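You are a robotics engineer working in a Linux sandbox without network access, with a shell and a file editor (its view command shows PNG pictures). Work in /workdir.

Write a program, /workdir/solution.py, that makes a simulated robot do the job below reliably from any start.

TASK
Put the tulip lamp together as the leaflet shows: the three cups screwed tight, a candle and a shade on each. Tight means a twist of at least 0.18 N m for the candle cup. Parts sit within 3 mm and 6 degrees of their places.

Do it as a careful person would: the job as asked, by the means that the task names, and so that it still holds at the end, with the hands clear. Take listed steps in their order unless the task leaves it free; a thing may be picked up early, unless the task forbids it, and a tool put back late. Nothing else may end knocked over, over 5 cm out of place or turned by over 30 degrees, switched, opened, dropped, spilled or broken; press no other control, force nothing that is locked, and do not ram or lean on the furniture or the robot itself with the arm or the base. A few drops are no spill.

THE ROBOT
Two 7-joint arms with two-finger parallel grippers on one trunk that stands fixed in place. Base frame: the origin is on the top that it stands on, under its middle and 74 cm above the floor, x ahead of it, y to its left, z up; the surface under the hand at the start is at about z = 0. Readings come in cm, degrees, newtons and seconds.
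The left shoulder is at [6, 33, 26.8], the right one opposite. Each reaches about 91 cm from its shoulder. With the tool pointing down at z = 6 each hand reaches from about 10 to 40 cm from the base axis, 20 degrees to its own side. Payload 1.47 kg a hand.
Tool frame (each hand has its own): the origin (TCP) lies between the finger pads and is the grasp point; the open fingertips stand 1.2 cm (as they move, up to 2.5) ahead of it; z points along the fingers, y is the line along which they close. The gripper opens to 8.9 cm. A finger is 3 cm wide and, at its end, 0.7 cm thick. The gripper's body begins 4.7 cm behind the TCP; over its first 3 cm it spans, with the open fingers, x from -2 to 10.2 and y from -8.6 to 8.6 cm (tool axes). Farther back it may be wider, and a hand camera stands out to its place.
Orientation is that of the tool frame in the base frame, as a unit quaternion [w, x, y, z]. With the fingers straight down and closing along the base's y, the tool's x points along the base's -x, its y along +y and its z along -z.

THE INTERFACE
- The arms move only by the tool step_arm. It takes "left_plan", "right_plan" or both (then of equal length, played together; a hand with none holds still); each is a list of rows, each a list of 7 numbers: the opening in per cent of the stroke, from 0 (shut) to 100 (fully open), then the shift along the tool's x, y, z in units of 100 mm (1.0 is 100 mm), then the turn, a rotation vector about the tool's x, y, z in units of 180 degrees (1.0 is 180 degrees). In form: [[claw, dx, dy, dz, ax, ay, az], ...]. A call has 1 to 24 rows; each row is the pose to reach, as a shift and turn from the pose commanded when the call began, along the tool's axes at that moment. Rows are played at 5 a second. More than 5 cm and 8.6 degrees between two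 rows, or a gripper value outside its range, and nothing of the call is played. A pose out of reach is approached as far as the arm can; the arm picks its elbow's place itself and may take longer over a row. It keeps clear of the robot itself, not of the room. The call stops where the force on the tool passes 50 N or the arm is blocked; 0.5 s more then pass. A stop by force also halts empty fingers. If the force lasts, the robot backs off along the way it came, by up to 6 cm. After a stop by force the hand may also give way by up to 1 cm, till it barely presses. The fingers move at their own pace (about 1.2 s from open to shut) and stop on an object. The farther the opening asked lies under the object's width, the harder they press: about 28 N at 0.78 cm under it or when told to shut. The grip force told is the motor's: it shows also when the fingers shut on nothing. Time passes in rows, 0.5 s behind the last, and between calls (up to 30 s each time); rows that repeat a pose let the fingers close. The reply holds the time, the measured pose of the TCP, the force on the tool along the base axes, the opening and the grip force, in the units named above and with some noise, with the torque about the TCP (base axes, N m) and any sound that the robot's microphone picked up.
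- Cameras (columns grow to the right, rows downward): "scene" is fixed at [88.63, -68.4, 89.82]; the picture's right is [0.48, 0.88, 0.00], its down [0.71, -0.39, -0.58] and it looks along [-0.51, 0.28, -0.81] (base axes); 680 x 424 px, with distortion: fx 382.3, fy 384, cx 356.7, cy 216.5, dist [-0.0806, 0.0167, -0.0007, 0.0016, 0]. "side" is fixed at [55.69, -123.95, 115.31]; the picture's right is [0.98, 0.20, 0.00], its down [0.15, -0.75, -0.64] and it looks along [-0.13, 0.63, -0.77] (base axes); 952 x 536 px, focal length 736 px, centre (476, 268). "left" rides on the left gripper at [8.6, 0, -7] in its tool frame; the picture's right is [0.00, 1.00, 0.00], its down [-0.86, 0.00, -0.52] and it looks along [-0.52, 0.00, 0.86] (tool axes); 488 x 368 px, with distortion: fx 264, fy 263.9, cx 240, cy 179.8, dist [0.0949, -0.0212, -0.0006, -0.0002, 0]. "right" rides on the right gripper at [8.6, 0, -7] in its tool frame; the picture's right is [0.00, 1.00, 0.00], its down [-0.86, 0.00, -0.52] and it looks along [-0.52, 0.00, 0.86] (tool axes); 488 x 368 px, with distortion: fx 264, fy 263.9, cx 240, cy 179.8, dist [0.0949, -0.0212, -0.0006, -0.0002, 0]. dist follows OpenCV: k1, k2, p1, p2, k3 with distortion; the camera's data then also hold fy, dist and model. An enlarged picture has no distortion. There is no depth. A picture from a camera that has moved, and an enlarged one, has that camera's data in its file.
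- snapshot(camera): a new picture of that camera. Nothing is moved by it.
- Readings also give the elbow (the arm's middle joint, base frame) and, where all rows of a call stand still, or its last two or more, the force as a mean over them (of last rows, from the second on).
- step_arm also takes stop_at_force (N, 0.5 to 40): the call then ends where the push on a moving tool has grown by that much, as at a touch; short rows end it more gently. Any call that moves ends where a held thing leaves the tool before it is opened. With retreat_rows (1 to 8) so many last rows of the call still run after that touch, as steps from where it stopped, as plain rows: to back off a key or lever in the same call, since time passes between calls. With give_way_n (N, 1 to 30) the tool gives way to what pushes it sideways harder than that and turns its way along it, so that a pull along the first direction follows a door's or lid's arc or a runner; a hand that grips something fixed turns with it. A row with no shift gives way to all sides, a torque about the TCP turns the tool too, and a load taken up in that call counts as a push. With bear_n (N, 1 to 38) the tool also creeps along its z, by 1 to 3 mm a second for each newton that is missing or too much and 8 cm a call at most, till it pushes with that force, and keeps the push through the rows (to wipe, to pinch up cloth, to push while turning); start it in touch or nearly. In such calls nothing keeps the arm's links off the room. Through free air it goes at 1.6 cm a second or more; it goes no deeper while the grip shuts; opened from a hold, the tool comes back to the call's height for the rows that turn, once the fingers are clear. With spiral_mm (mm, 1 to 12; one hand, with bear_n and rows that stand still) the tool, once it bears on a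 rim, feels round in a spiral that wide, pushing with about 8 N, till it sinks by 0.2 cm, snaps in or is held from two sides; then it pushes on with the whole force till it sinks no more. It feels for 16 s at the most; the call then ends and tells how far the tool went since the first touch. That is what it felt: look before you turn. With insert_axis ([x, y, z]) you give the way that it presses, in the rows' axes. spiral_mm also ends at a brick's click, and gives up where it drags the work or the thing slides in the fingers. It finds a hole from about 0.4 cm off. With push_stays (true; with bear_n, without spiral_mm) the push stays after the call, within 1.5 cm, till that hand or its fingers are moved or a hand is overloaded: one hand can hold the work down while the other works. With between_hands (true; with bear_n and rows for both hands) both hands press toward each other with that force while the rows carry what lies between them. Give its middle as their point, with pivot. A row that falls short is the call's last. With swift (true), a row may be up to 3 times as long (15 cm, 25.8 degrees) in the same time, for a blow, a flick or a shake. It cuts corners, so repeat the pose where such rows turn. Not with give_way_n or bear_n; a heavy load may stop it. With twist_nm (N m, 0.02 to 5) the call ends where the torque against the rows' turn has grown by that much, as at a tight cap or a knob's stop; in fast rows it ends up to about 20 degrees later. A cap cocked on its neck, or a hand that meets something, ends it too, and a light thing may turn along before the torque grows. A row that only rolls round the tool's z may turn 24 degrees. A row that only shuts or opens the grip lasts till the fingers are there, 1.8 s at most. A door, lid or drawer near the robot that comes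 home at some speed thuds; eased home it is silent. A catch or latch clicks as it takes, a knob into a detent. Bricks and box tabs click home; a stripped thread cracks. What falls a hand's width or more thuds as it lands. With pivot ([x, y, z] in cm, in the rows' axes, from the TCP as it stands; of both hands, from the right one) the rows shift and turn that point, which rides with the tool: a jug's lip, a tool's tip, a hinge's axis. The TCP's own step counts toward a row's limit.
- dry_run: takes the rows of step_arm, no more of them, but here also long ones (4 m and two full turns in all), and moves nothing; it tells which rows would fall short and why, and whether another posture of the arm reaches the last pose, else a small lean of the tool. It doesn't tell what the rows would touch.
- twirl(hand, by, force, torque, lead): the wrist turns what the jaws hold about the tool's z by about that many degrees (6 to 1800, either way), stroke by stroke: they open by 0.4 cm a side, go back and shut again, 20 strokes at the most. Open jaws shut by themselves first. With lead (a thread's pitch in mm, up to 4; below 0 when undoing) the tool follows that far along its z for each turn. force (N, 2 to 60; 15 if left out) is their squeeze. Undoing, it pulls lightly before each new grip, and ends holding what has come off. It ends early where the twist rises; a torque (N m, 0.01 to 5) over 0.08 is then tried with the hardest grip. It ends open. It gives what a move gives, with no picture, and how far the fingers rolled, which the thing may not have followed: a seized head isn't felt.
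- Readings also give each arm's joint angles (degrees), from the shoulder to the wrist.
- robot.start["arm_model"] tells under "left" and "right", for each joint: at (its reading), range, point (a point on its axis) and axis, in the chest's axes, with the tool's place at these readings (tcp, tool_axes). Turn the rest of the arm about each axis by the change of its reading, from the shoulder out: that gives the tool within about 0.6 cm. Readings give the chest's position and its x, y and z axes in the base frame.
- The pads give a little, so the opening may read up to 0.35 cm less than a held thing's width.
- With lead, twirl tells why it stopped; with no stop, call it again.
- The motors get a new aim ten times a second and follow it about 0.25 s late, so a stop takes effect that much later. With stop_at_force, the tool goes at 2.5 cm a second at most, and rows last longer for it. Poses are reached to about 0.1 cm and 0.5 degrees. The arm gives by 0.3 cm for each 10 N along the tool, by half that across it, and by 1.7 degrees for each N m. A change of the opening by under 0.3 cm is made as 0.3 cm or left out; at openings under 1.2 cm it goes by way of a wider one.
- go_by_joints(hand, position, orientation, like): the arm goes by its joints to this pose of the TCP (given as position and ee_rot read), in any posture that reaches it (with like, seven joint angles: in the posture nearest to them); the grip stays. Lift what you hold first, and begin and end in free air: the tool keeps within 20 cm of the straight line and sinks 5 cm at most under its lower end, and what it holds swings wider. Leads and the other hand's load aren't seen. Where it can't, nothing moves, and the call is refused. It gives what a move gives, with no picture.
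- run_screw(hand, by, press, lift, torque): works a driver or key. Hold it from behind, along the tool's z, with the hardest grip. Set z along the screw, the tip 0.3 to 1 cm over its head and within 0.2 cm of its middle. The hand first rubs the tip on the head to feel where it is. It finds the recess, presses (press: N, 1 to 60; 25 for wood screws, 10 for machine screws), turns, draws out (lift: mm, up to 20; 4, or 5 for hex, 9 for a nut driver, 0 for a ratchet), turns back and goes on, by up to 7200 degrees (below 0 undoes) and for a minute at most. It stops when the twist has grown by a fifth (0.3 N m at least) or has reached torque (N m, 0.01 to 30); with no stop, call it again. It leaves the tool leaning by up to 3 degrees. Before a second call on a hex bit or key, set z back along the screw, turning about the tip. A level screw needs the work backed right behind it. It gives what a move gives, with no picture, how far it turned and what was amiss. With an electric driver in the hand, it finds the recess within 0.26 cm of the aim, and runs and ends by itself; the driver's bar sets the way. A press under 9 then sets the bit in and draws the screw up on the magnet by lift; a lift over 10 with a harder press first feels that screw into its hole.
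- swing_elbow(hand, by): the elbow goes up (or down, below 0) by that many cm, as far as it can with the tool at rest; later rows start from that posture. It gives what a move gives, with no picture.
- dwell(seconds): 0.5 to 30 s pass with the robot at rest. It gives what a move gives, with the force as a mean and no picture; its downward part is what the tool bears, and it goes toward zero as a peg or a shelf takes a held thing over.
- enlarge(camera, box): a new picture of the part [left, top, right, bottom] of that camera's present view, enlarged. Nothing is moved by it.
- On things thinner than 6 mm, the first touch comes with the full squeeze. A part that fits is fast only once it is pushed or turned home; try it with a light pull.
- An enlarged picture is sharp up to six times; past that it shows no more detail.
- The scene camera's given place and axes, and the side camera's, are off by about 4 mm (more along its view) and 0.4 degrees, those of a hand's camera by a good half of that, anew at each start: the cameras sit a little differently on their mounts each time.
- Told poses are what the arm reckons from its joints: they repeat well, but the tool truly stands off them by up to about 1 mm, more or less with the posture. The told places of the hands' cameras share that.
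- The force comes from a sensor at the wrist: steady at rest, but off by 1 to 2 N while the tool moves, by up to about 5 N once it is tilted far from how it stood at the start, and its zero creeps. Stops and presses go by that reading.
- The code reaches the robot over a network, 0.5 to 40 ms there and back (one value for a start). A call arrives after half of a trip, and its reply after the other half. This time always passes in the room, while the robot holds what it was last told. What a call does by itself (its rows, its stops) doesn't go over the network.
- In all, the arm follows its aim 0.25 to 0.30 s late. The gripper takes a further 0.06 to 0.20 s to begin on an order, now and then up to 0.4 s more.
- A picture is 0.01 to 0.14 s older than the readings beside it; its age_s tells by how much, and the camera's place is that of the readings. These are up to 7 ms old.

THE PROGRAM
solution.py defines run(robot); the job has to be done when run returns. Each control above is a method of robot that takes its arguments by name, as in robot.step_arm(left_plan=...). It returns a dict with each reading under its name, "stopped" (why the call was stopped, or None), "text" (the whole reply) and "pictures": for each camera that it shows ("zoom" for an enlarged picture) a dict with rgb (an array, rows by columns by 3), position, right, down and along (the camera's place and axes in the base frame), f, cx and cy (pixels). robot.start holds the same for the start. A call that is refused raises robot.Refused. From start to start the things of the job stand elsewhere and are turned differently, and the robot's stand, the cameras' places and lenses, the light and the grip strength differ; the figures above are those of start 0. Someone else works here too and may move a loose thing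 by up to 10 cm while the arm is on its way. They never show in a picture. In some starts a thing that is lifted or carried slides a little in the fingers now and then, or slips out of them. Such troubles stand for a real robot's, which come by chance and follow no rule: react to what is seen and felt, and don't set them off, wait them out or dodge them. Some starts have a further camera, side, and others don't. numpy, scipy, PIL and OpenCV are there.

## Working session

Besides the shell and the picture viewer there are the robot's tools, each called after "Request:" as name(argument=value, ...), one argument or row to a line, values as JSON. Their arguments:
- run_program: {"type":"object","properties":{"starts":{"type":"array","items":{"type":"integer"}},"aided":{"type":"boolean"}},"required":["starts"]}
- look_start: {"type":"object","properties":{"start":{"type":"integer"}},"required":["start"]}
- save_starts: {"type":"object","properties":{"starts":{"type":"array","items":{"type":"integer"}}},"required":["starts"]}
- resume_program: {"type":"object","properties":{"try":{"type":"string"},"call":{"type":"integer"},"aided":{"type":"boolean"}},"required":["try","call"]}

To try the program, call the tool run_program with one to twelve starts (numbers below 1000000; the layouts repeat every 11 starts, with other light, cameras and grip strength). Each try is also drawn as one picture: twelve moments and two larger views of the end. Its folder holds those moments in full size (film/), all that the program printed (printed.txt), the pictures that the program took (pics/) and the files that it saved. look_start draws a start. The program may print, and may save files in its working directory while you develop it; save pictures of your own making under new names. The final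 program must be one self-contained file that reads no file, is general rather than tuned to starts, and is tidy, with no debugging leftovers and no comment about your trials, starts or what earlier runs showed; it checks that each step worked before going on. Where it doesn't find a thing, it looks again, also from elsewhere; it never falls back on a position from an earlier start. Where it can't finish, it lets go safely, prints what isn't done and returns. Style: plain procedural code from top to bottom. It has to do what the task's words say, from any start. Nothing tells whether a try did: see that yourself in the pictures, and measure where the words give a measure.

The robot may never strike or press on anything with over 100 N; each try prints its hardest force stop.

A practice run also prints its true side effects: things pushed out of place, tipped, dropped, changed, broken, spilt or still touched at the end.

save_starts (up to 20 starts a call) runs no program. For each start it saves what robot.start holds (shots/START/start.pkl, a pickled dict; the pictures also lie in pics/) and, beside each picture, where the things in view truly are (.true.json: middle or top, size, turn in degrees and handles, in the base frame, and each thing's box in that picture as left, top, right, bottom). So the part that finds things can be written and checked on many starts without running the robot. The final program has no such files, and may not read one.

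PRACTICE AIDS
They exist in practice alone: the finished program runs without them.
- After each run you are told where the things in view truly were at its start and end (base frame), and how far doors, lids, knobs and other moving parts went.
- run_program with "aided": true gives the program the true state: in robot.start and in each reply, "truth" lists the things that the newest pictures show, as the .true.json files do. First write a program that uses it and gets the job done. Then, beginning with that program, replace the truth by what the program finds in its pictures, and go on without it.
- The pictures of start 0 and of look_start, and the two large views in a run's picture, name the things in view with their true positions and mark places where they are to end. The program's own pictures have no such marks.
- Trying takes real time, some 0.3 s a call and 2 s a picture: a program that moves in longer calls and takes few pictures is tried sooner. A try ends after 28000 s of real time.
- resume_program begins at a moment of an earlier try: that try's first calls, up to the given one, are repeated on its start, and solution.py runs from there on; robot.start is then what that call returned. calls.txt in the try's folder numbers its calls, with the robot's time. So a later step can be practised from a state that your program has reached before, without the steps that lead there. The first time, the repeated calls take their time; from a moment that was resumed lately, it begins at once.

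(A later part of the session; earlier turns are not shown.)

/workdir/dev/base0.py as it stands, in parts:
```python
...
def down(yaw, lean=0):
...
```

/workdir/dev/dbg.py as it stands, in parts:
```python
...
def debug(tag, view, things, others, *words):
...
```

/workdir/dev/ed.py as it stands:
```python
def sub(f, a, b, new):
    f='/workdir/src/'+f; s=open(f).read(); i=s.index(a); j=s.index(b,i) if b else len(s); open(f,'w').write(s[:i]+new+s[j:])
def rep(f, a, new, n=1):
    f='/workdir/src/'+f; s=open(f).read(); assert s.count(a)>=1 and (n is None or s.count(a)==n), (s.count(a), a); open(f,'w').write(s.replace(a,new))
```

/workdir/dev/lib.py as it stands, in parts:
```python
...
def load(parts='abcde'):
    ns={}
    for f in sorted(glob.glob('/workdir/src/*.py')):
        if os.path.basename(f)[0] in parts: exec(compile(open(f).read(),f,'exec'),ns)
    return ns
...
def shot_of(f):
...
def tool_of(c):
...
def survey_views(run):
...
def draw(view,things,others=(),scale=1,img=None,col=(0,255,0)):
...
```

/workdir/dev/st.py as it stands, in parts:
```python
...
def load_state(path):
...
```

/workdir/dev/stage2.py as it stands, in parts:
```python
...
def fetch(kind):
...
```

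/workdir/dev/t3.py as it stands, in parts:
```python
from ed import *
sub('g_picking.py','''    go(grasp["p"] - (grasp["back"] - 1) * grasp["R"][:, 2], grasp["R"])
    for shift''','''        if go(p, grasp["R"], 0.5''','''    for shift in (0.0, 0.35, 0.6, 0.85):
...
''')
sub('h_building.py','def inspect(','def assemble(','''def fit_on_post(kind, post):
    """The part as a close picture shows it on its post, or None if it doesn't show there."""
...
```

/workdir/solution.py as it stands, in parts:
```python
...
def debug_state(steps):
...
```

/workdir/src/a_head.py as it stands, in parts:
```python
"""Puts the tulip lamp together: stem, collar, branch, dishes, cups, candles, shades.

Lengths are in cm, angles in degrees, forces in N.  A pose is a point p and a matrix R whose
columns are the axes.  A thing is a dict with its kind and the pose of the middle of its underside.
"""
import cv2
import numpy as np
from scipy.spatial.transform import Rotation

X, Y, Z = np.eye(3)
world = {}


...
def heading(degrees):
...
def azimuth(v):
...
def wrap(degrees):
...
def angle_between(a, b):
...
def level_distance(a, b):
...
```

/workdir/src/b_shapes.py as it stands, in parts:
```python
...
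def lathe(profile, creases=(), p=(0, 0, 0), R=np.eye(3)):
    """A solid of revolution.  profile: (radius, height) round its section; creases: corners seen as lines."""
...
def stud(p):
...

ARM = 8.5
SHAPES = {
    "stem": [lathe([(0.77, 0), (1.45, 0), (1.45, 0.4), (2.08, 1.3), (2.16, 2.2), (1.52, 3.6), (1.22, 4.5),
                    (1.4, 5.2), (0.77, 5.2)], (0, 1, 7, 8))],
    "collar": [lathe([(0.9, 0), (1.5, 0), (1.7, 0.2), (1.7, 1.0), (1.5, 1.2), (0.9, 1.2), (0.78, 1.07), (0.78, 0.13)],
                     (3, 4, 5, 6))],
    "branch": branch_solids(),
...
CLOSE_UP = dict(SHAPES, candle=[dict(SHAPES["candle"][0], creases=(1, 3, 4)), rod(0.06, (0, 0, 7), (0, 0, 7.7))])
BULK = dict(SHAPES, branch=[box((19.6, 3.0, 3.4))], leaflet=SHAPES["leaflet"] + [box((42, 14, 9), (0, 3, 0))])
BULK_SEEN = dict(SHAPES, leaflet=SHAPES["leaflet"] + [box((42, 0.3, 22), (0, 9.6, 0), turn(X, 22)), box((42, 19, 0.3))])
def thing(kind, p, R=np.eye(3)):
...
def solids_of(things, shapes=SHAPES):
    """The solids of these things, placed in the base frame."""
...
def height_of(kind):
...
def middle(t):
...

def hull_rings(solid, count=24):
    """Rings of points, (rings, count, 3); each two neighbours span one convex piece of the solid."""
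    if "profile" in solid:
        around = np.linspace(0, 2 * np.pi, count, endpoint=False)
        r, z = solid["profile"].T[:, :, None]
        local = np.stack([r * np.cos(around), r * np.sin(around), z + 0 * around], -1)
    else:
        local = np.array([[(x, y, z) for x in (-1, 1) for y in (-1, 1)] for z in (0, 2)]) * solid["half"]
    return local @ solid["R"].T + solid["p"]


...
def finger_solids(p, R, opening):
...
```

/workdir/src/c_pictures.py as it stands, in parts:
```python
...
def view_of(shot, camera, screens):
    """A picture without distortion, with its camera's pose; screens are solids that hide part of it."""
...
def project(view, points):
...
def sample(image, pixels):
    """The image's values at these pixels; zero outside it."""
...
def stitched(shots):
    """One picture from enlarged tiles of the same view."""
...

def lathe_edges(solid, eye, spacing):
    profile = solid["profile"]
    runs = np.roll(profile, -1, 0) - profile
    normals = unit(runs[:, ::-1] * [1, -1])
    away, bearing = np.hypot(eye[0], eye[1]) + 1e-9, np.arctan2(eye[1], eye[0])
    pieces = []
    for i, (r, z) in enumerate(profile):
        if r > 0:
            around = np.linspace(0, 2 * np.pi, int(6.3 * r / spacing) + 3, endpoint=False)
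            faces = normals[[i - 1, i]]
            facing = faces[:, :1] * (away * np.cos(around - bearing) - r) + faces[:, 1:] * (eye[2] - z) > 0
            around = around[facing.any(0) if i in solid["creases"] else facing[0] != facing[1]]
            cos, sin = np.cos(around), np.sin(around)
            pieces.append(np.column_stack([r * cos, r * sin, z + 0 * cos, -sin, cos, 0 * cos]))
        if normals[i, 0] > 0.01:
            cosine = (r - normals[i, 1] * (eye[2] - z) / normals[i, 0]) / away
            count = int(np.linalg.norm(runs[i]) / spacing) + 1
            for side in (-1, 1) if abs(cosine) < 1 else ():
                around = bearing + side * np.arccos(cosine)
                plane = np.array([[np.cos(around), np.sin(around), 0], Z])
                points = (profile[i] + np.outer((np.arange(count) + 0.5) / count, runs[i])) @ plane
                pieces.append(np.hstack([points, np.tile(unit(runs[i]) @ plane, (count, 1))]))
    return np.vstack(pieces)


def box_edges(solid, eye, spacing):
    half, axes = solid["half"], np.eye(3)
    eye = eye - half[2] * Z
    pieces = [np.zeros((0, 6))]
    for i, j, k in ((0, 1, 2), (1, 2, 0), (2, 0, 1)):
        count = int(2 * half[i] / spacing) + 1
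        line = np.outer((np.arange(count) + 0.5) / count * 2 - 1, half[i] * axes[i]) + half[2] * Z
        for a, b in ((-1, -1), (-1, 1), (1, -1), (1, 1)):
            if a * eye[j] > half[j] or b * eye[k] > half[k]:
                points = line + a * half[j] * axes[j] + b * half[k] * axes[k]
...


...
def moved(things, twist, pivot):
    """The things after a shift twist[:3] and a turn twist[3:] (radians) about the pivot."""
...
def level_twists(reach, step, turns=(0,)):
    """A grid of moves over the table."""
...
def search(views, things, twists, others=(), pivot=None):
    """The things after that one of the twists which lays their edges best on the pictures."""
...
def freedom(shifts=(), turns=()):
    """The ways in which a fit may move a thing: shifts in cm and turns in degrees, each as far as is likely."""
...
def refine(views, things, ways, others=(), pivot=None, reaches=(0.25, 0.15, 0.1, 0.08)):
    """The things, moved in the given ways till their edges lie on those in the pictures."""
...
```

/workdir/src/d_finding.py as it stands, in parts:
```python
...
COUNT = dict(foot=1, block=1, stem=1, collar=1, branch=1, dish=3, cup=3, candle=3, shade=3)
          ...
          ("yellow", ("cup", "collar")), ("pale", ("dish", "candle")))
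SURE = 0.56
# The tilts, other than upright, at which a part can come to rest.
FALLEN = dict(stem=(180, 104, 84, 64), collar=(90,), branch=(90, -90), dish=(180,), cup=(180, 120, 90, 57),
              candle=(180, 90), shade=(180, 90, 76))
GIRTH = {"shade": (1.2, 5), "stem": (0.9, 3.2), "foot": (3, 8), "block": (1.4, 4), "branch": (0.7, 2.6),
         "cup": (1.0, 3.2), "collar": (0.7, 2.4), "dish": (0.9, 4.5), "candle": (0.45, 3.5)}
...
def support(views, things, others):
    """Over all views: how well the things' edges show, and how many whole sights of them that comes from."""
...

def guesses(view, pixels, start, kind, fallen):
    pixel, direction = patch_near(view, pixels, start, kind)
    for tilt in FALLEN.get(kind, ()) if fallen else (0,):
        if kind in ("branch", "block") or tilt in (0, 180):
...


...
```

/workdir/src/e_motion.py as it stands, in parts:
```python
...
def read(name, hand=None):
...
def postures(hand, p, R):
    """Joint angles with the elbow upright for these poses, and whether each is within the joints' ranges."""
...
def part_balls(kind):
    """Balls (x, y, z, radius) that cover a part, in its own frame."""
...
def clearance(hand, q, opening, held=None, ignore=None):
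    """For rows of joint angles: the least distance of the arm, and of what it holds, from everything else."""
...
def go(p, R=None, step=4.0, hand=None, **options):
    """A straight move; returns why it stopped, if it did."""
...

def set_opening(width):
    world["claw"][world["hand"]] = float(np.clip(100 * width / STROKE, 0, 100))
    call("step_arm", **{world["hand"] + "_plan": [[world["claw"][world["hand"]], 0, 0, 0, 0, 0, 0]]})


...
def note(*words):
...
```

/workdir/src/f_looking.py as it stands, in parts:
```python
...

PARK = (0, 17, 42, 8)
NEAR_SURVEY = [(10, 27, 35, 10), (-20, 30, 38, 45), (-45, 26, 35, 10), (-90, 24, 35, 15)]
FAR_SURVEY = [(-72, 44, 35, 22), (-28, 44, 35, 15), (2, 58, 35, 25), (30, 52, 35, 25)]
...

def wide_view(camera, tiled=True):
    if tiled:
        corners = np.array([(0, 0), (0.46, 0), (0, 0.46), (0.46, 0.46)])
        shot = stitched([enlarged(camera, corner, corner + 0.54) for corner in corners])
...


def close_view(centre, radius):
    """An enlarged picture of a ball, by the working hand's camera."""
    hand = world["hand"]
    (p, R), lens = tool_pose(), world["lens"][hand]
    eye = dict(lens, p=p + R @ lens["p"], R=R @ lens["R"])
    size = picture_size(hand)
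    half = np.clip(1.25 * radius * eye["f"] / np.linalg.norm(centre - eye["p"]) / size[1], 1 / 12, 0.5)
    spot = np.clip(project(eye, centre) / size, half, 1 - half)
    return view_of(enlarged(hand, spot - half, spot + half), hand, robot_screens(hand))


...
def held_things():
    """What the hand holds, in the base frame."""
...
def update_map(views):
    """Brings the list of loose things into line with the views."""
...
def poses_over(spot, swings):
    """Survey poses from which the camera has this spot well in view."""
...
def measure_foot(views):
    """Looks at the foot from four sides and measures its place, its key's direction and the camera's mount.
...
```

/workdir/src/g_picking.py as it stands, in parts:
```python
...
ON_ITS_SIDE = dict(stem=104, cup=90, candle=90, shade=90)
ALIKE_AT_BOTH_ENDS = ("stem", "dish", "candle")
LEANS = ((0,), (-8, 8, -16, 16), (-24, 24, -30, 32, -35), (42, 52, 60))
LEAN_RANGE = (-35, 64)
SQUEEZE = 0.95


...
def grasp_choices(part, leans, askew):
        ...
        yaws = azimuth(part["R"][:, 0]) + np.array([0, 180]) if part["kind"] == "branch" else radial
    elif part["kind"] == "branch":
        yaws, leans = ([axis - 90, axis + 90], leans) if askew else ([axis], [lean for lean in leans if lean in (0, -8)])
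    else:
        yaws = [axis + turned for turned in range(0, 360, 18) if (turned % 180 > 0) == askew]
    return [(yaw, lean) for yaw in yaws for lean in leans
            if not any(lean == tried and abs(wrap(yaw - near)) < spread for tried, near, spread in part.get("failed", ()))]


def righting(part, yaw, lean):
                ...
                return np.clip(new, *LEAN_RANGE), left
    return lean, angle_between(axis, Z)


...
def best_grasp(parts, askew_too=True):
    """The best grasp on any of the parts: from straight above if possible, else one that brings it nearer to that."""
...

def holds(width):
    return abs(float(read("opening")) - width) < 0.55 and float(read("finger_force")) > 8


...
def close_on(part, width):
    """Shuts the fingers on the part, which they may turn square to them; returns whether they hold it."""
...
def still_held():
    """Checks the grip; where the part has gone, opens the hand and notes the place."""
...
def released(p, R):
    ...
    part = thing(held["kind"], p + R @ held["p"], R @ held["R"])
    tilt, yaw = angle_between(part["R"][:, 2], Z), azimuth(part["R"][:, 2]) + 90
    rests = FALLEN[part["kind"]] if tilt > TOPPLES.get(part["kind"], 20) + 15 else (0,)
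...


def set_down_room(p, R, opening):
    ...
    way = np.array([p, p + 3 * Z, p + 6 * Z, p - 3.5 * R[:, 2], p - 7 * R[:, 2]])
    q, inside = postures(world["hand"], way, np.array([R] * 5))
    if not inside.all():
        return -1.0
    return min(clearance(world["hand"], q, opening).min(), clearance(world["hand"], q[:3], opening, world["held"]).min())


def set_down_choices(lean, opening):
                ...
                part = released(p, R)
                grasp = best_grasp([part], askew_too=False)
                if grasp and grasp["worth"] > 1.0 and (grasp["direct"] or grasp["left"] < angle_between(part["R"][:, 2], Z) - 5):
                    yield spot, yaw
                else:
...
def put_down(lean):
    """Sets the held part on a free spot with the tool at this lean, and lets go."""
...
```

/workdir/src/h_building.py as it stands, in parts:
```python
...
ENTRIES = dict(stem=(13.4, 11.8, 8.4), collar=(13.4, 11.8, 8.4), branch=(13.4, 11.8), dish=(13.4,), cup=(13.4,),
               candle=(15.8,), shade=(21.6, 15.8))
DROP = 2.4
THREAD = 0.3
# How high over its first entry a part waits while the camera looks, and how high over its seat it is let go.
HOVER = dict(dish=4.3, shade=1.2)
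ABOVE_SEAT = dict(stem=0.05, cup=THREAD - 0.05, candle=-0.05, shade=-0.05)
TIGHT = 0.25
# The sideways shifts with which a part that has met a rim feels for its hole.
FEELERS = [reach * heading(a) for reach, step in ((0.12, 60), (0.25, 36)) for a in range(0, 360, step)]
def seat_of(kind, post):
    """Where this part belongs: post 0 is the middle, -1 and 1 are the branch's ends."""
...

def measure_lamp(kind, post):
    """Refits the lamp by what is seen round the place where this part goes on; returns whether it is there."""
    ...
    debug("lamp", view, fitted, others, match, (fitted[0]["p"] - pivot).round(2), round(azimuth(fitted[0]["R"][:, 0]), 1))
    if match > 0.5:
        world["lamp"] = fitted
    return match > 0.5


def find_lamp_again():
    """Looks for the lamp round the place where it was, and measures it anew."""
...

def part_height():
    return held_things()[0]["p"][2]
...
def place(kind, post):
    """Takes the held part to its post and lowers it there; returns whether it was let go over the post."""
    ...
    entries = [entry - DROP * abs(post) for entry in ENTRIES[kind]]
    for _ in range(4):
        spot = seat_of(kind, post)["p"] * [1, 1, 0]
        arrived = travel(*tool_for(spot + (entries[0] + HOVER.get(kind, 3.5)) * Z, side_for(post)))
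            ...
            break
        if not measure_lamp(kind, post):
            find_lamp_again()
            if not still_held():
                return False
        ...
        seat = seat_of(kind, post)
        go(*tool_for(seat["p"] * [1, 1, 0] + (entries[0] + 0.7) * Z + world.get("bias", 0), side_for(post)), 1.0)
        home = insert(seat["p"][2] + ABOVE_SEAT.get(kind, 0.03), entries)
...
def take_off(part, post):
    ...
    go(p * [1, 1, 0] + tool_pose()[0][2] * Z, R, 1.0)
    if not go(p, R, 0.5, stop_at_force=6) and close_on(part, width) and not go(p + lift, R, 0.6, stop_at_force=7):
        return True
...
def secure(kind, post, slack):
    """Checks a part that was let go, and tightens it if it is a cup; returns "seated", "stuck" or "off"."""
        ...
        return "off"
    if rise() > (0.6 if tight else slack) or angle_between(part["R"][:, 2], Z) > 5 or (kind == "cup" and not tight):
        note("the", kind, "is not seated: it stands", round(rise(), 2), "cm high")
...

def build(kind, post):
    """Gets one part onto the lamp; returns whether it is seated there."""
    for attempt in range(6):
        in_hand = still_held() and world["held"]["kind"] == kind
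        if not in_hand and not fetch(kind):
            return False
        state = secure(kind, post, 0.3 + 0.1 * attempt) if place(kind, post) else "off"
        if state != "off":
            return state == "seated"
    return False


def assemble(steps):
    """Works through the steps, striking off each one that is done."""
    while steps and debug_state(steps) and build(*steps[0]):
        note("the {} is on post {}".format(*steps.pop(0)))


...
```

```bash
cd /workdir/dev; python - <<'EOF'
from ed import *
sub('h_building.py','def find_lamp_again():','def part_height','''def fit_lamp(views, others):
    """The lamp as it fits the views best within a hand's breadth of its known place, and how well it does."""
    lamp = world["lamp"]
    pivot, turning = lamp[0]["p"], len(lamp) > 3
    fits = []
    for parts in ([t for t in lamp if not t.get("post") and t["kind"] != "branch"], lamp):
        shift = search(views, parts, level_twists(12, 0.25), others)[0]["p"] - pivot
        fit = moved(lamp, np.r_[shift, 0, 0, 0], pivot)
        fit = search(views, fit, level_twists(0.25, 0.25, turning * np.arange(-90, 90, 2)), others, fit[0]["p"])
        fit = refine(views, fit, freedom([X, Y], [3 * turning * Z]), others, fit[0]["p"])
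        fits.append((fit, support(views, fit, others)[0]))
    return max(fits, key=lambda fit: fit[1])


def find_lamp_again():
    """Looks for the lamp round the place where it was, and measures it anew."""
    before = world["lamp"][0]["p"]
    views = survey_views(poses_over(before, (-25, 0, 25)))
    lamp, match = fit_lamp(views, world["furniture"] + held_things()) if views else (None, 0)
    debug("refound", None, [], [], match)
    if match < 0.45:
        note("the lamp was not found")
        return
    note("the lamp stands at", lamp[0]["p"][:2].round(1))
    world["lamp"] = lamp
    update_map(views)
    if len(lamp) <= 3 and level_distance(lamp[0]["p"], before) > 0.7:
        put_down(0)
        measure_foot([])


''')
rep('h_building.py','def measure_lamp(kind, post):','def measure_lamp(kind, post, least_match):')
rep('h_building.py','''    if match > 0.5:
        world["lamp"] = fitted
    return match > 0.5''','''    if match > least_match:
        world["lamp"] = fitted
    return match > least_match''')
rep('h_building.py','''    for _ in range(4):
        spot = seat_of''','''    least_match = 0.64
    for _ in range(4):
        spot = seat_of''')
rep('h_building.py','''        if not measure_lamp(kind, post):
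            find_lamp_again()
''','''        if not measure_lamp(kind, post, least_match):
            least_match = 0.5
            find_lamp_again()
''')
rep('h_building.py','not go(p + lift, R, 0.6, stop_at_force=7)','not go(p + lift, R, 0.6, stop_at_force=9, give_way_n=2)')
sub('h_building.py','def build(kind, post):','def assemble','''def build(kind, post):
    """Gets one part onto the lamp; returns whether it is seated there."""
    state = "off"
    for attempt in range(7):
        if state == "off":
            in_hand = still_held() and world["held"]["kind"] == kind
            if not in_hand and not fetch(kind):
                return False
            if not place(kind, post):
                continue
        state = secure(kind, post, min(0.3 + 0.1 * attempt, 0.5))
        if state == "seated":
            return True
    return False


''')
EOF
grep -n "15[67][0-9]\.[0-9] s" ../runs/024_start22/calls.txt | head -40; ls ../runs/024_start22/pics | tail -5; ls ../runs/024_start22/pics | wc -l
```

```text
1071:1071 1562.0 s go_by_joints
1072:1072 1564.2 s go_by_joints
1073:1073 1565.2 s dwell
1074:1074 1565.2 s enlarge
1075:1075 1565.6 s enlarge
1076:1076 1567.8 s go_by_joints
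1077:1077 1568.8 s dwell
1078:1078 1568.8 s enlarge
1079:1079 1568.8 s enlarge
1080:1080 1568.9 s enlarge
1081:1081 1568.9 s enlarge
1082:1082 1571.1 s go_by_joints
1083:1083 1572.1 s dwell
1084:1084 1572.1 s enlarge
1085:1085 1572.1 s enlarge
1086:1086 1572.1 s enlarge
1087:1087 1572.1 s enlarge
1088:1088 1573.5 s go_by_joints
1089:1089 1574.5 s dwell
1090:1090 1574.5 s enlarge
1091:1091 1574.5 s enlarge
1092:1092 1574.6 s enlarge
1093:1093 1574.6 s enlarge
991_zoom.png
998_zoom.json
998_zoom.png
999_zoom.json
999_zoom.png
1490
```

```bash
cd /workdir/dev; cat > t_relamp.py <<'EOF'
from st import *
run='/workdir/runs/024_start22'
load_state(run+'/state14.pkl'); true=world['lamp']
d=pickle.load(open(run+'/d231.pkl','rb')); hp,hR=d['tool']; t=d['things'][0]
held=dict(p=(t['p']-hp)@hR,R=hR.T@t['R'])
views=[]
for c in (1078,1084,1090):
    s=stitched([shot_of(f'{run}/pics/{c+i}_zoom.png') for i in range(4)]); p,R=tool_of(s)
    views.append(view_of(s,'right',finger_solids(p,R,5.5)))
others=world['furniture']+[thing('shade',p+R@held['p'],R@held['R'])]
print('true',support(views,true,others))
rng=np.random.default_rng(0)
for i in range(6):
    world['lamp']=moved(true,np.r_[rng.uniform(1.5,10)*heading(rng.uniform(0,360)),np.radians(rng.uniform(-25,25)*(i%2))*Z],true[0]['p'])
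    t0=time.time(); lamp,m=fit_lamp(views,others); print((lamp[0]['p']-true[0]['p']).round(2),azimuth(lamp[0]['R'][:,0]).round(1),round(m,2),round(time.time()-t0,1))
cv2.imwrite('/workdir/pics/e.png',np.hstack([cv2.resize(draw(v,true,others),None,fx=.55,fy=.55,interpolation=cv2.INTER_AREA) for v in views]))
EOF
python t_relamp.py
```

```text
Traceback (most recent call last):
  File "/workdir/dev/t_relamp.py", line 8, in <module>
    s=stitched([shot_of(f'{run}/pics/{c+i}_zoom.png') for i in range(4)]); p,R=tool_of(s)
                ~~~~~~~^^^^^^^^^^^^^^^^^^^^^^^^^^^^^^
  File "/workdir/dev/lib.py", line 12, in shot_of
    c=json.load(open(f[:-4]+'.json')); c['rgb']=cv2.imread(f)[:,:,::-1].copy(); return c
                ~~~~^^^^^^^^^^^^^^^^
FileNotFoundError: [Errno 2] No such file or directory: '/workdir/runs/024_start22/pics/1078_zoom.json'
```

View /workdir/pics/e.png

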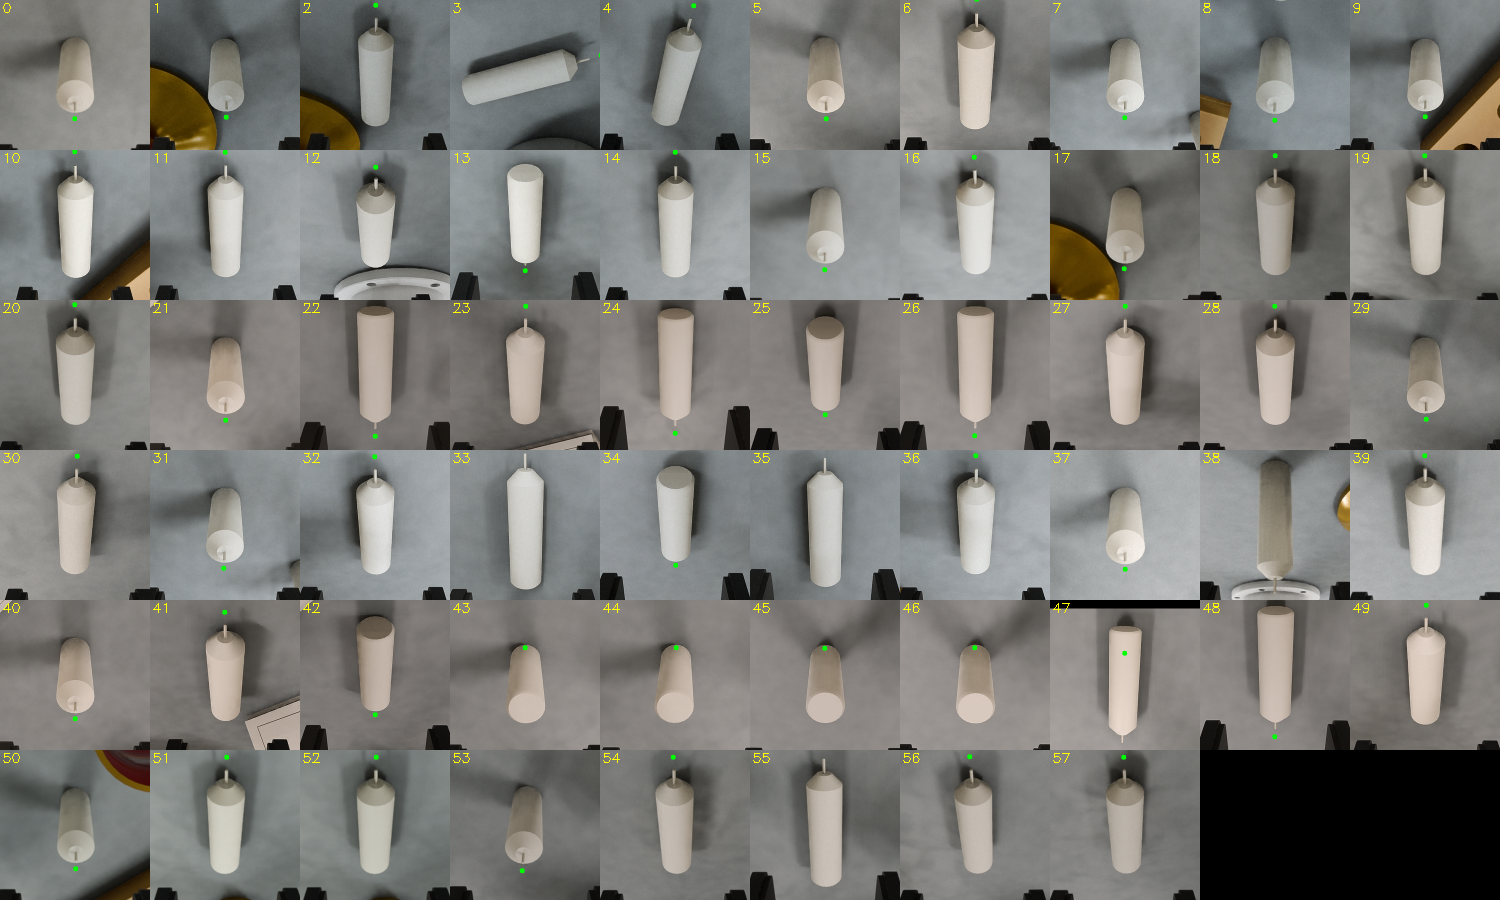

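```bash
cd /workdir/dev; ls ../runs/024_start22/pics | grep png | sort -n | awk -F_ '$1>1060 && $1<1100' | tr '\n' ' '; ls ../runs/024_start22/pics | grep png | sort -n | tail -2;  grep -c enlarge ../runs/024_start22/calls.txt
```

```text
1061_zoom.png 1065_zoom.png 1066_zoom.png 1073_zoom.png 1074_zoom.png 1082_zoom.png 1083_zoom.png 1091_zoom.png 1092_zoom.png 1096_zoom.png 1097_zoom.png 1769_zoom.png
1770_zoom.png
741
```

```bash
cd /workdir/dev; python - <<'EOF'
s=open('t_relamp.py').read()
s=s.replace("for c in (1078,1084,1090):","""N=sorted(int(os.path.basename(f).split('_')[0]) for f in glob.glob(run+'/pics/*_zoom.png'))
E=[int(l.split()[0]) for l in open(run+'/calls.txt') if 'enlarge' in l]
M=dict(zip(E,N))
for c in (1078,1084,1090):""").replace("{c+i}_zoom","{M[c+i]}_zoom")
open('t_relamp.py','w').write(s)
EOF
python t_relamp.py
```

```text
true (np.float64(0.6049781872892083), np.float64(2.819391320772536))
[-0.03  0.3   0.  ] 134.7 0.7 2.9
[-0.06  0.25  0.  ] 135.1 0.69 2.8
[-0.03  0.32  0.  ] 134.7 0.7 2.8
[0.02 0.3  0.  ] 134.3 0.7 2.7
[0.03 0.28 0.  ] 134.6 0.7 2.8
[-0.01  0.26  0.  ] 134.6 0.7 2.7
```

```bash
cd /workdir/dev; python - <<'EOF'
from ed import *
rep('h_building.py',' + world.get("bias", 0)','')
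EOF
cat > final.py <<'EOF'
import glob,re,ast,sys
text='\n\n\n'.join(open(f).read().strip('\n') for f in sorted(glob.glob('/workdir/src/*.py')))+'\n'
text=re.sub(r'^\s*debug\(.*\n','',text,flags=re.M).replace(' and debug_state(steps)','')
assert 'debug' not in text and 'STAGE' not in text
open('/workdir/solution.py','w').write(text)
tree=ast.parse(text)
names=[n.id for n in ast.walk(tree) if isinstance(n,ast.Name) and isinstance(n.ctx,ast.Load)]
for n in tree.body:
    for name in ([n.name] if isinstance(n,ast.FunctionDef) else [t.id for t in getattr(n,'targets',[]) if isinstance(t,ast.Name)]):
        if name not in names and name!='run': print('unused',name)
for f in ast.walk(tree):
    if isinstance(f,ast.FunctionDef):
        loads={n.id for n in ast.walk(f) if isinstance(n,ast.Name) and isinstance(n.ctx,ast.Load)}
        for v in {n.id for n in ast.walk(f) if isinstance(n,ast.Name) and isinstance(n.ctx,ast.Store)}|{a.arg for a in f.args.args}:
            if v not in loads and v!='_': print('unused in',f.name,v)
for i,l in enumerate(text.splitlines(),1):
    if len(l)>120: print(i,len(l),l.strip())
print(len(text.splitlines()),'lines')
EOF
python final.py
```

```text
88 123 solids += [lathe([(0, 0), (1.28, 0), (1.28, 0.98), (0, 0.98)], (2,), (side * ARM, 0, 0)), stud((side * ARM, 0, 1))]
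356 123 found = found[sample(view["inside"], project(view, found[:, :3])) & ((found[:, :3] - view["p"]) @ view["R"][:, 2] > 2)]
421 131 g = np.einsum("nkc,nc->nk", project(view, points[:, None] + 0.01 * np.eye(3)) - project(view, points)[:, None], normals) / 0.01
581 140 own = part_balls(t["kind"])[:, :3] @ t["R"].T + t["p"] if t["kind"] in COUNT and t["kind"] not in ("foot", "block") else middle(t)[None]
595 124 if t["match"] < 0.72 and any(p["kind"] == t["kind"] and np.linalg.norm(p["p"] - t["p"]) < 1 for p in world["phantoms"]):
1107 122 key = refine(key_views, [dict(foot, kind="key")], freedom([], [5 * Z]), others, foot["p"], (0.1, 0.08, 0.05, 0.05))[0]
1200 127 return min((width + 3.1 * np.sin(angle)) / (np.cos(angle) + 1e-6), width * np.cos(angle) + height_of(kind) * np.sin(angle))
1235 121 yaws, leans = ([axis - 90, axis + 90], leans) if askew else ([axis], [lean for lean in leans if lean in (0, -8)])
1239 123 if not any(lean == tried and abs(wrap(yaw - near)) < spread for tried, near, spread in part.get("failed", ()))]
1426 127 nudges = np.array([np.r_[a * x + b * y, 0, 0, 0] for a in np.linspace(-0.5, 0.5, 21) for b in np.linspace(-0.15, 0.15, 7)])
1459 124 lowest = min(*(hull_rings(s)[..., 2].min() for s in solids_of([part])), (balls[:, :3] @ R[2] - balls[:, 3]).min() - 0.6,
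1482 121 return min(clearance(world["hand"], q, opening).min(), clearance(world["hand"], q[:3], opening, world["held"]).min())
1495 129 if grasp and grasp["worth"] > 1.0 and (grasp["direct"] or grasp["left"] < angle_between(part["R"][:, 2], Z) - 5):
1618 125 focus = seat_of(kind, post)["p"] * [1, 1, 0] + (ENTRIES[kind][-1 if kind == "shade" else 0] - DROP * abs(post) - 0.9) * Z
1818 128 if not go(p, R, 0.5, stop_at_force=6) and close_on(part, width) and not go(p + lift, R, 0.6, stop_at_force=9, give_way_n=2):
1893 123 print("Not done: " + ", ".join(f"{kind} on post {post}" for kind, post in steps) if steps else "The lamp is together.")
1893 lines
```

```bash
cd /workdir/dev; python - <<'EOF'
from ed import *
sub('a_head.py','"""Puts the tulip','import cv2','''"""Puts the tulip lamp together: stem, collar, branch, dishes, cups, candles, shades.

One arm does the work.  Its camera maps the table by fitting the parts' shapes to the edges in its pictures.
Each part is then looked at closely, taken from above (and first stood up or moved, where that is needed),
measured in the hand, lowered onto its post by feel, and checked there.  The cups are screwed down to a torque.

Lengths are in cm, angles in degrees, forces in N.  A pose is a point p and a matrix R whose
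columns are the axes.  A thing is a dict with its kind and the pose of the middle of its underside.
"""
''')
rep('a_head.py','world = {}\n','# All that is known of the robot and the room; run() sets it up.\nworld = {}\n')
rep('b_shapes.py','''        solids += [lathe([(0, 0), (1.28, 0), (1.28, 0.98), (0, 0.98)], (2,), (side * ARM, 0, 0)), stud((side * ARM, 0, 1))]
''','''        solids.append(lathe([(0, 0), (1.28, 0), (1.28, 0.98), (0, 0.98)], (2,), (side * ARM, 0, 0)))
        solids.append(stud((side * ARM, 0, 1)))
''')
rep('b_shapes.py','ARM = 8.5\n','# From the middle of the branch to the stud at each of its ends.\nARM = 8.5\n')
rep('b_shapes.py','BULK = dict(SHAPES, branch','# The room that the arm leaves round a thing, and the room that it may cover in a picture.\nBULK = dict(SHAPES, branch')
rep('c_pictures.py','''    found = found[sample(view["inside"], project(view, found[:, :3])) & ((found[:, :3] - view["p"]) @ view["R"][:, 2] > 2)]
''','''    ahead = (found[:, :3] - view["p"]) @ view["R"][:, 2] > 2
    found = found[ahead & sample(view["inside"], project(view, found[:, :3]))]
''')
rep('c_pictures.py','''    g = np.einsum("nkc,nc->nk", project(view, points[:, None] + 0.01 * np.eye(3)) - project(view, points)[:, None], normals) / 0.01
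''','''    motions = (project(view, points[:, None] + 0.01 * np.eye(3)) - project(view, points)[:, None]) / 0.01
    g = np.einsum("nkc,nc->nk", motions, normals)
''')
rep('c_pictures.py','def lathe_edges(solid, eye, spacing):\n','def lathe_edges(solid, eye, spacing):\n    """Rows of a point and a direction along the outline and the creases that face the eye, in the solid\'s frame."""\n')
rep('c_pictures.py','def box_edges(solid, eye, spacing):\n','def box_edges(solid, eye, spacing):\n    """Rows of a point and a direction along the edges that face the eye, in the box\'s frame."""\n')
rep('d_finding.py','''    own = part_balls(t["kind"])[:, :3] @ t["R"].T + t["p"] if t["kind"] in COUNT and t["kind"] not in ("foot", "block") else middle(t)[None]
''','''    own = part_balls(t["kind"])[:, :3] @ t["R"].T + t["p"] if t["kind"] in FALLEN else middle(t)[None]
''')
rep('d_finding.py','''    if t["match"] < 0.72 and any(p["kind"] == t["kind"] and np.linalg.norm(p["p"] - t["p"]) < 1 for p in world["phantoms"]):
''','''    disproved = any(old["kind"] == t["kind"] and np.linalg.norm(old["p"] - t["p"]) < 1 for old in world["phantoms"])
    if disproved and t["match"] < 0.72:
''')
rep('d_finding.py','SURE = 0.56\n','# The least match of edges that counts as a find.\nSURE = 0.56\n')
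rep('d_finding.py','GIRTH = {','# The range of half widths that a thing\'s patch of colour can have.\nGIRTH = {')
rep('d_finding.py','def guesses(view, pixels, start, kind, fallen):\n','def guesses(view, pixels, start, kind, fallen):\n    """Poses, upright or fallen, in which a thing of this kind would cover the patch."""\n')
rep('f_looking.py','''    key = refine(key_views, [dict(foot, kind="key")], freedom([], [5 * Z]), others, foot["p"], (0.1, 0.08, 0.05, 0.05))[0]
''','''    key = dict(foot, kind="key")
    key = refine(key_views, [key], freedom([], [5 * Z]), others, foot["p"], (0.1, 0.08, 0.05, 0.05))[0]
''')
rep('f_looking.py','PARK = (0, 17, 42, 8)\n','# Poses of the hand as bearing, reach, height and lean.\nPARK = (0, 17, 42, 8)\n')
rep('f_looking.py','def wide_view(camera, tiled=True):\n','def wide_view(camera, tiled=True):\n    """The camera\'s whole view; from four enlarged tiles it is sharper."""\n')
rep('g_picking.py','''    return min((width + 3.1 * np.sin(angle)) / (np.cos(angle) + 1e-6), width * np.cos(angle) + height_of(kind) * np.sin(angle))
''','''    across_pads = (width + 3.1 * np.sin(angle)) / (np.cos(angle) + 1e-6)
    return min(across_pads, width * np.cos(angle) + height_of(kind) * np.sin(angle))
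''')
rep('g_picking.py','''    elif part["kind"] == "branch":
        yaws, leans = ([axis - 90, axis + 90], leans) if askew else ([axis], [lean for lean in leans if lean in (0, -8)])
''','''    elif part["kind"] == "branch" and askew:
        yaws = [axis - 90, axis + 90]
    elif part["kind"] == "branch":
        yaws, leans = [axis], [lean for lean in leans if lean in (0, -8)]
''')
rep('g_picking.py','''    return [(yaw, lean) for yaw in yaws for lean in leans
            if not any(lean == tried and abs(wrap(yaw - near)) < spread for tried, near, spread in part.get("failed", ()))]
''','''    failed = part.get("failed", ())
    return [(yaw, lean) for yaw in yaws for lean in leans
            if not any(lean == tried and abs(wrap(yaw - near)) < spread for tried, near, spread in failed)]
''')
rep('g_picking.py','''    nudges = np.array([np.r_[a * x + b * y, 0, 0, 0] for a in np.linspace(-0.5, 0.5, 21) for b in np.linspace(-0.15, 0.15, 7)])
''','''    nudges = np.array([np.r_[a * x + b * y, 0, 0, 0] for a in np.linspace(-0.5, 0.5, 21)
                       for b in np.linspace(-0.15, 0.15, 7)])
''')
rep('g_picking.py','''    lowest = min(*(hull_rings(s)[..., 2].min() for s in solids_of([part])), (balls[:, :3] @ R[2] - balls[:, 3]).min() - 0.6,
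''','''    lowest = min(*(hull_rings(s)[..., 2].min() for s in solids_of([part])),
                 (balls[:, :3] @ R[2] - balls[:, 3]).min() - 0.6,
''')
rep('g_picking.py','''    q, inside = postures(world["hand"], way, np.array([R] * 5))
    if not inside.all():
        return -1.0
    return min(clearance(world["hand"], q, opening).min(), clearance(world["hand"], q[:3], opening, world["held"]).min())
''','''    hand = world["hand"]
    q, inside = postures(hand, way, np.array([R] * 5))
    if not inside.all():
        return -1.0
    return min(clearance(hand, q, opening).min(), clearance(hand, q[:3], opening, world["held"]).min())
''')
rep('g_picking.py','''                grasp = best_grasp([part], askew_too=False)
                if grasp and grasp["worth"] > 1.0 and (grasp["direct"] or grasp["left"] < angle_between(part["R"][:, 2], Z) - 5):
''','''                grasp = best_grasp([part], askew_too=False)
                if grasp and grasp["worth"] > 1.0 and (grasp["direct"] or grasp["left"] < tilt_of(part) - 5):
''')
rep('g_picking.py','return lean, angle_between(axis, Z)','return lean, tilt_of(part)')
rep('g_picking.py','tilt, yaw = angle_between(part["R"][:, 2], Z), azimuth','tilt, yaw = tilt_of(part), azimuth')
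rep('h_building.py','or angle_between(part["R"][:, 2], Z) > 5 or','or tilt_of(part) > 5 or')
rep('b_shapes.py','def hull_rings(','''def tilt_of(t):
    return angle_between(t["R"][:, 2], Z)


def hull_rings(''')
rep('g_picking.py','ALIKE_AT_BOTH_ENDS = ("stem", "dish", "candle")\nLEANS = (','ALIKE_AT_BOTH_ENDS = ("stem", "dish", "candle")\n# The leans of the tool for a grasp, in the order of their choice.\nLEANS = (')
rep('g_picking.py','SQUEEZE = 0.95\n','# How far under a part\'s width the fingers are sent.\nSQUEEZE = 0.95\n')
rep('h_building.py','''    focus = seat_of(kind, post)["p"] * [1, 1, 0] + (ENTRIES[kind][-1 if kind == "shade" else 0] - DROP * abs(post) - 0.9) * Z
''','''    entry = ENTRIES[kind][-1 if kind == "shade" else 0] - DROP * abs(post)
    focus = seat_of(kind, post)["p"] * [1, 1, 0] + (entry - 0.9) * Z
''')
rep('h_building.py','''    if not go(p, R, 0.5, stop_at_force=6) and close_on(part, width) and not go(p + lift, R, 0.6, stop_at_force=9, give_way_n=2):
''','''    gripped = not go(p, R, 0.5, stop_at_force=6) and close_on(part, width)
    if gripped and not go(p + lift, R, 0.6, stop_at_force=9, give_way_n=2):
''')
rep('h_building.py','''    print("Not done: " + ", ".join(f"{kind} on post {post}" for kind, post in steps) if steps else "The lamp is together.")
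''','''    if steps:
        print("Not done:", ", ".join(f"{kind} on post {post}" for kind, post in steps))
    else:
        print("The lamp is together.")
''')
rep('h_building.py','THREAD = 0.3\n','# How far a cup sinks as it is screwed down.\nTHREAD = 0.3\n')
rep('h_building.py','TIGHT = 0.25\n','# The torque for the cups, in N m.\nTIGHT = 0.25\n')
rep('e_motion.py','def set_opening(width):\n','def set_opening(width):\n    """Sends the working hand\'s fingers to this opening."""\n')
rep('g_picking.py','def holds(width):\n','def holds(width):\n    """Whether the fingers press on something of this width."""\n')
EOF
python final.py; cd ..; python -c "import solution"; mkdir -p keep; cp solution.py keep/v4.py; rm -rf keep/src_v4; cp -r src keep/src_v4; tail -32 solution.py
```

```text
1934 lines
    return False


def assemble(steps):
    """Works through the steps, striking off each one that is done."""
    while steps and build(*steps[0]):
        note("the {} is on post {}".format(*steps.pop(0)))


def run(robot):
    start = robot.start
    world.update(robot=robot, start=start, reading=start, model=start["arm_model"], hand="left", held=None,
                 chest=np.array(start["chest position"]), claw=dict(left=100.0, right=100.0), mount={},
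                 wall=None, furniture=[], lamp=[], loose=[], phantoms=[], lost_near=None)
    world["lens"] = {hand: lens_of(hand) for hand in HANDS}
    world["fixtures"] = [thing("trunk", [0, 0, 0])] + [thing("column", arm_base(hand)) for hand in HANDS]
    steps = [("stem", 0), ("collar", 0), ("branch", 0)]
    steps += [(kind, post) for kind in ("dish", "cup", "candle") for post in (0, -1, 1)]
    steps += [("shade", post) for post in (-1, 1, 0)]
    try:
        if not map_room():
            print("Not done: the lamp's foot was not found.")
            return
        assemble(steps)
    except robot.Refused as refusal:
        note("the robot refused a call:", refusal)
    put_down(0)
    travel(*polar_pose(world["hand"], *PARK))
    if steps:
        print("Not done:", ", ".join(f"{kind} on post {post}" for kind, post in steps))
    else:
        print("The lamp is together.")
```

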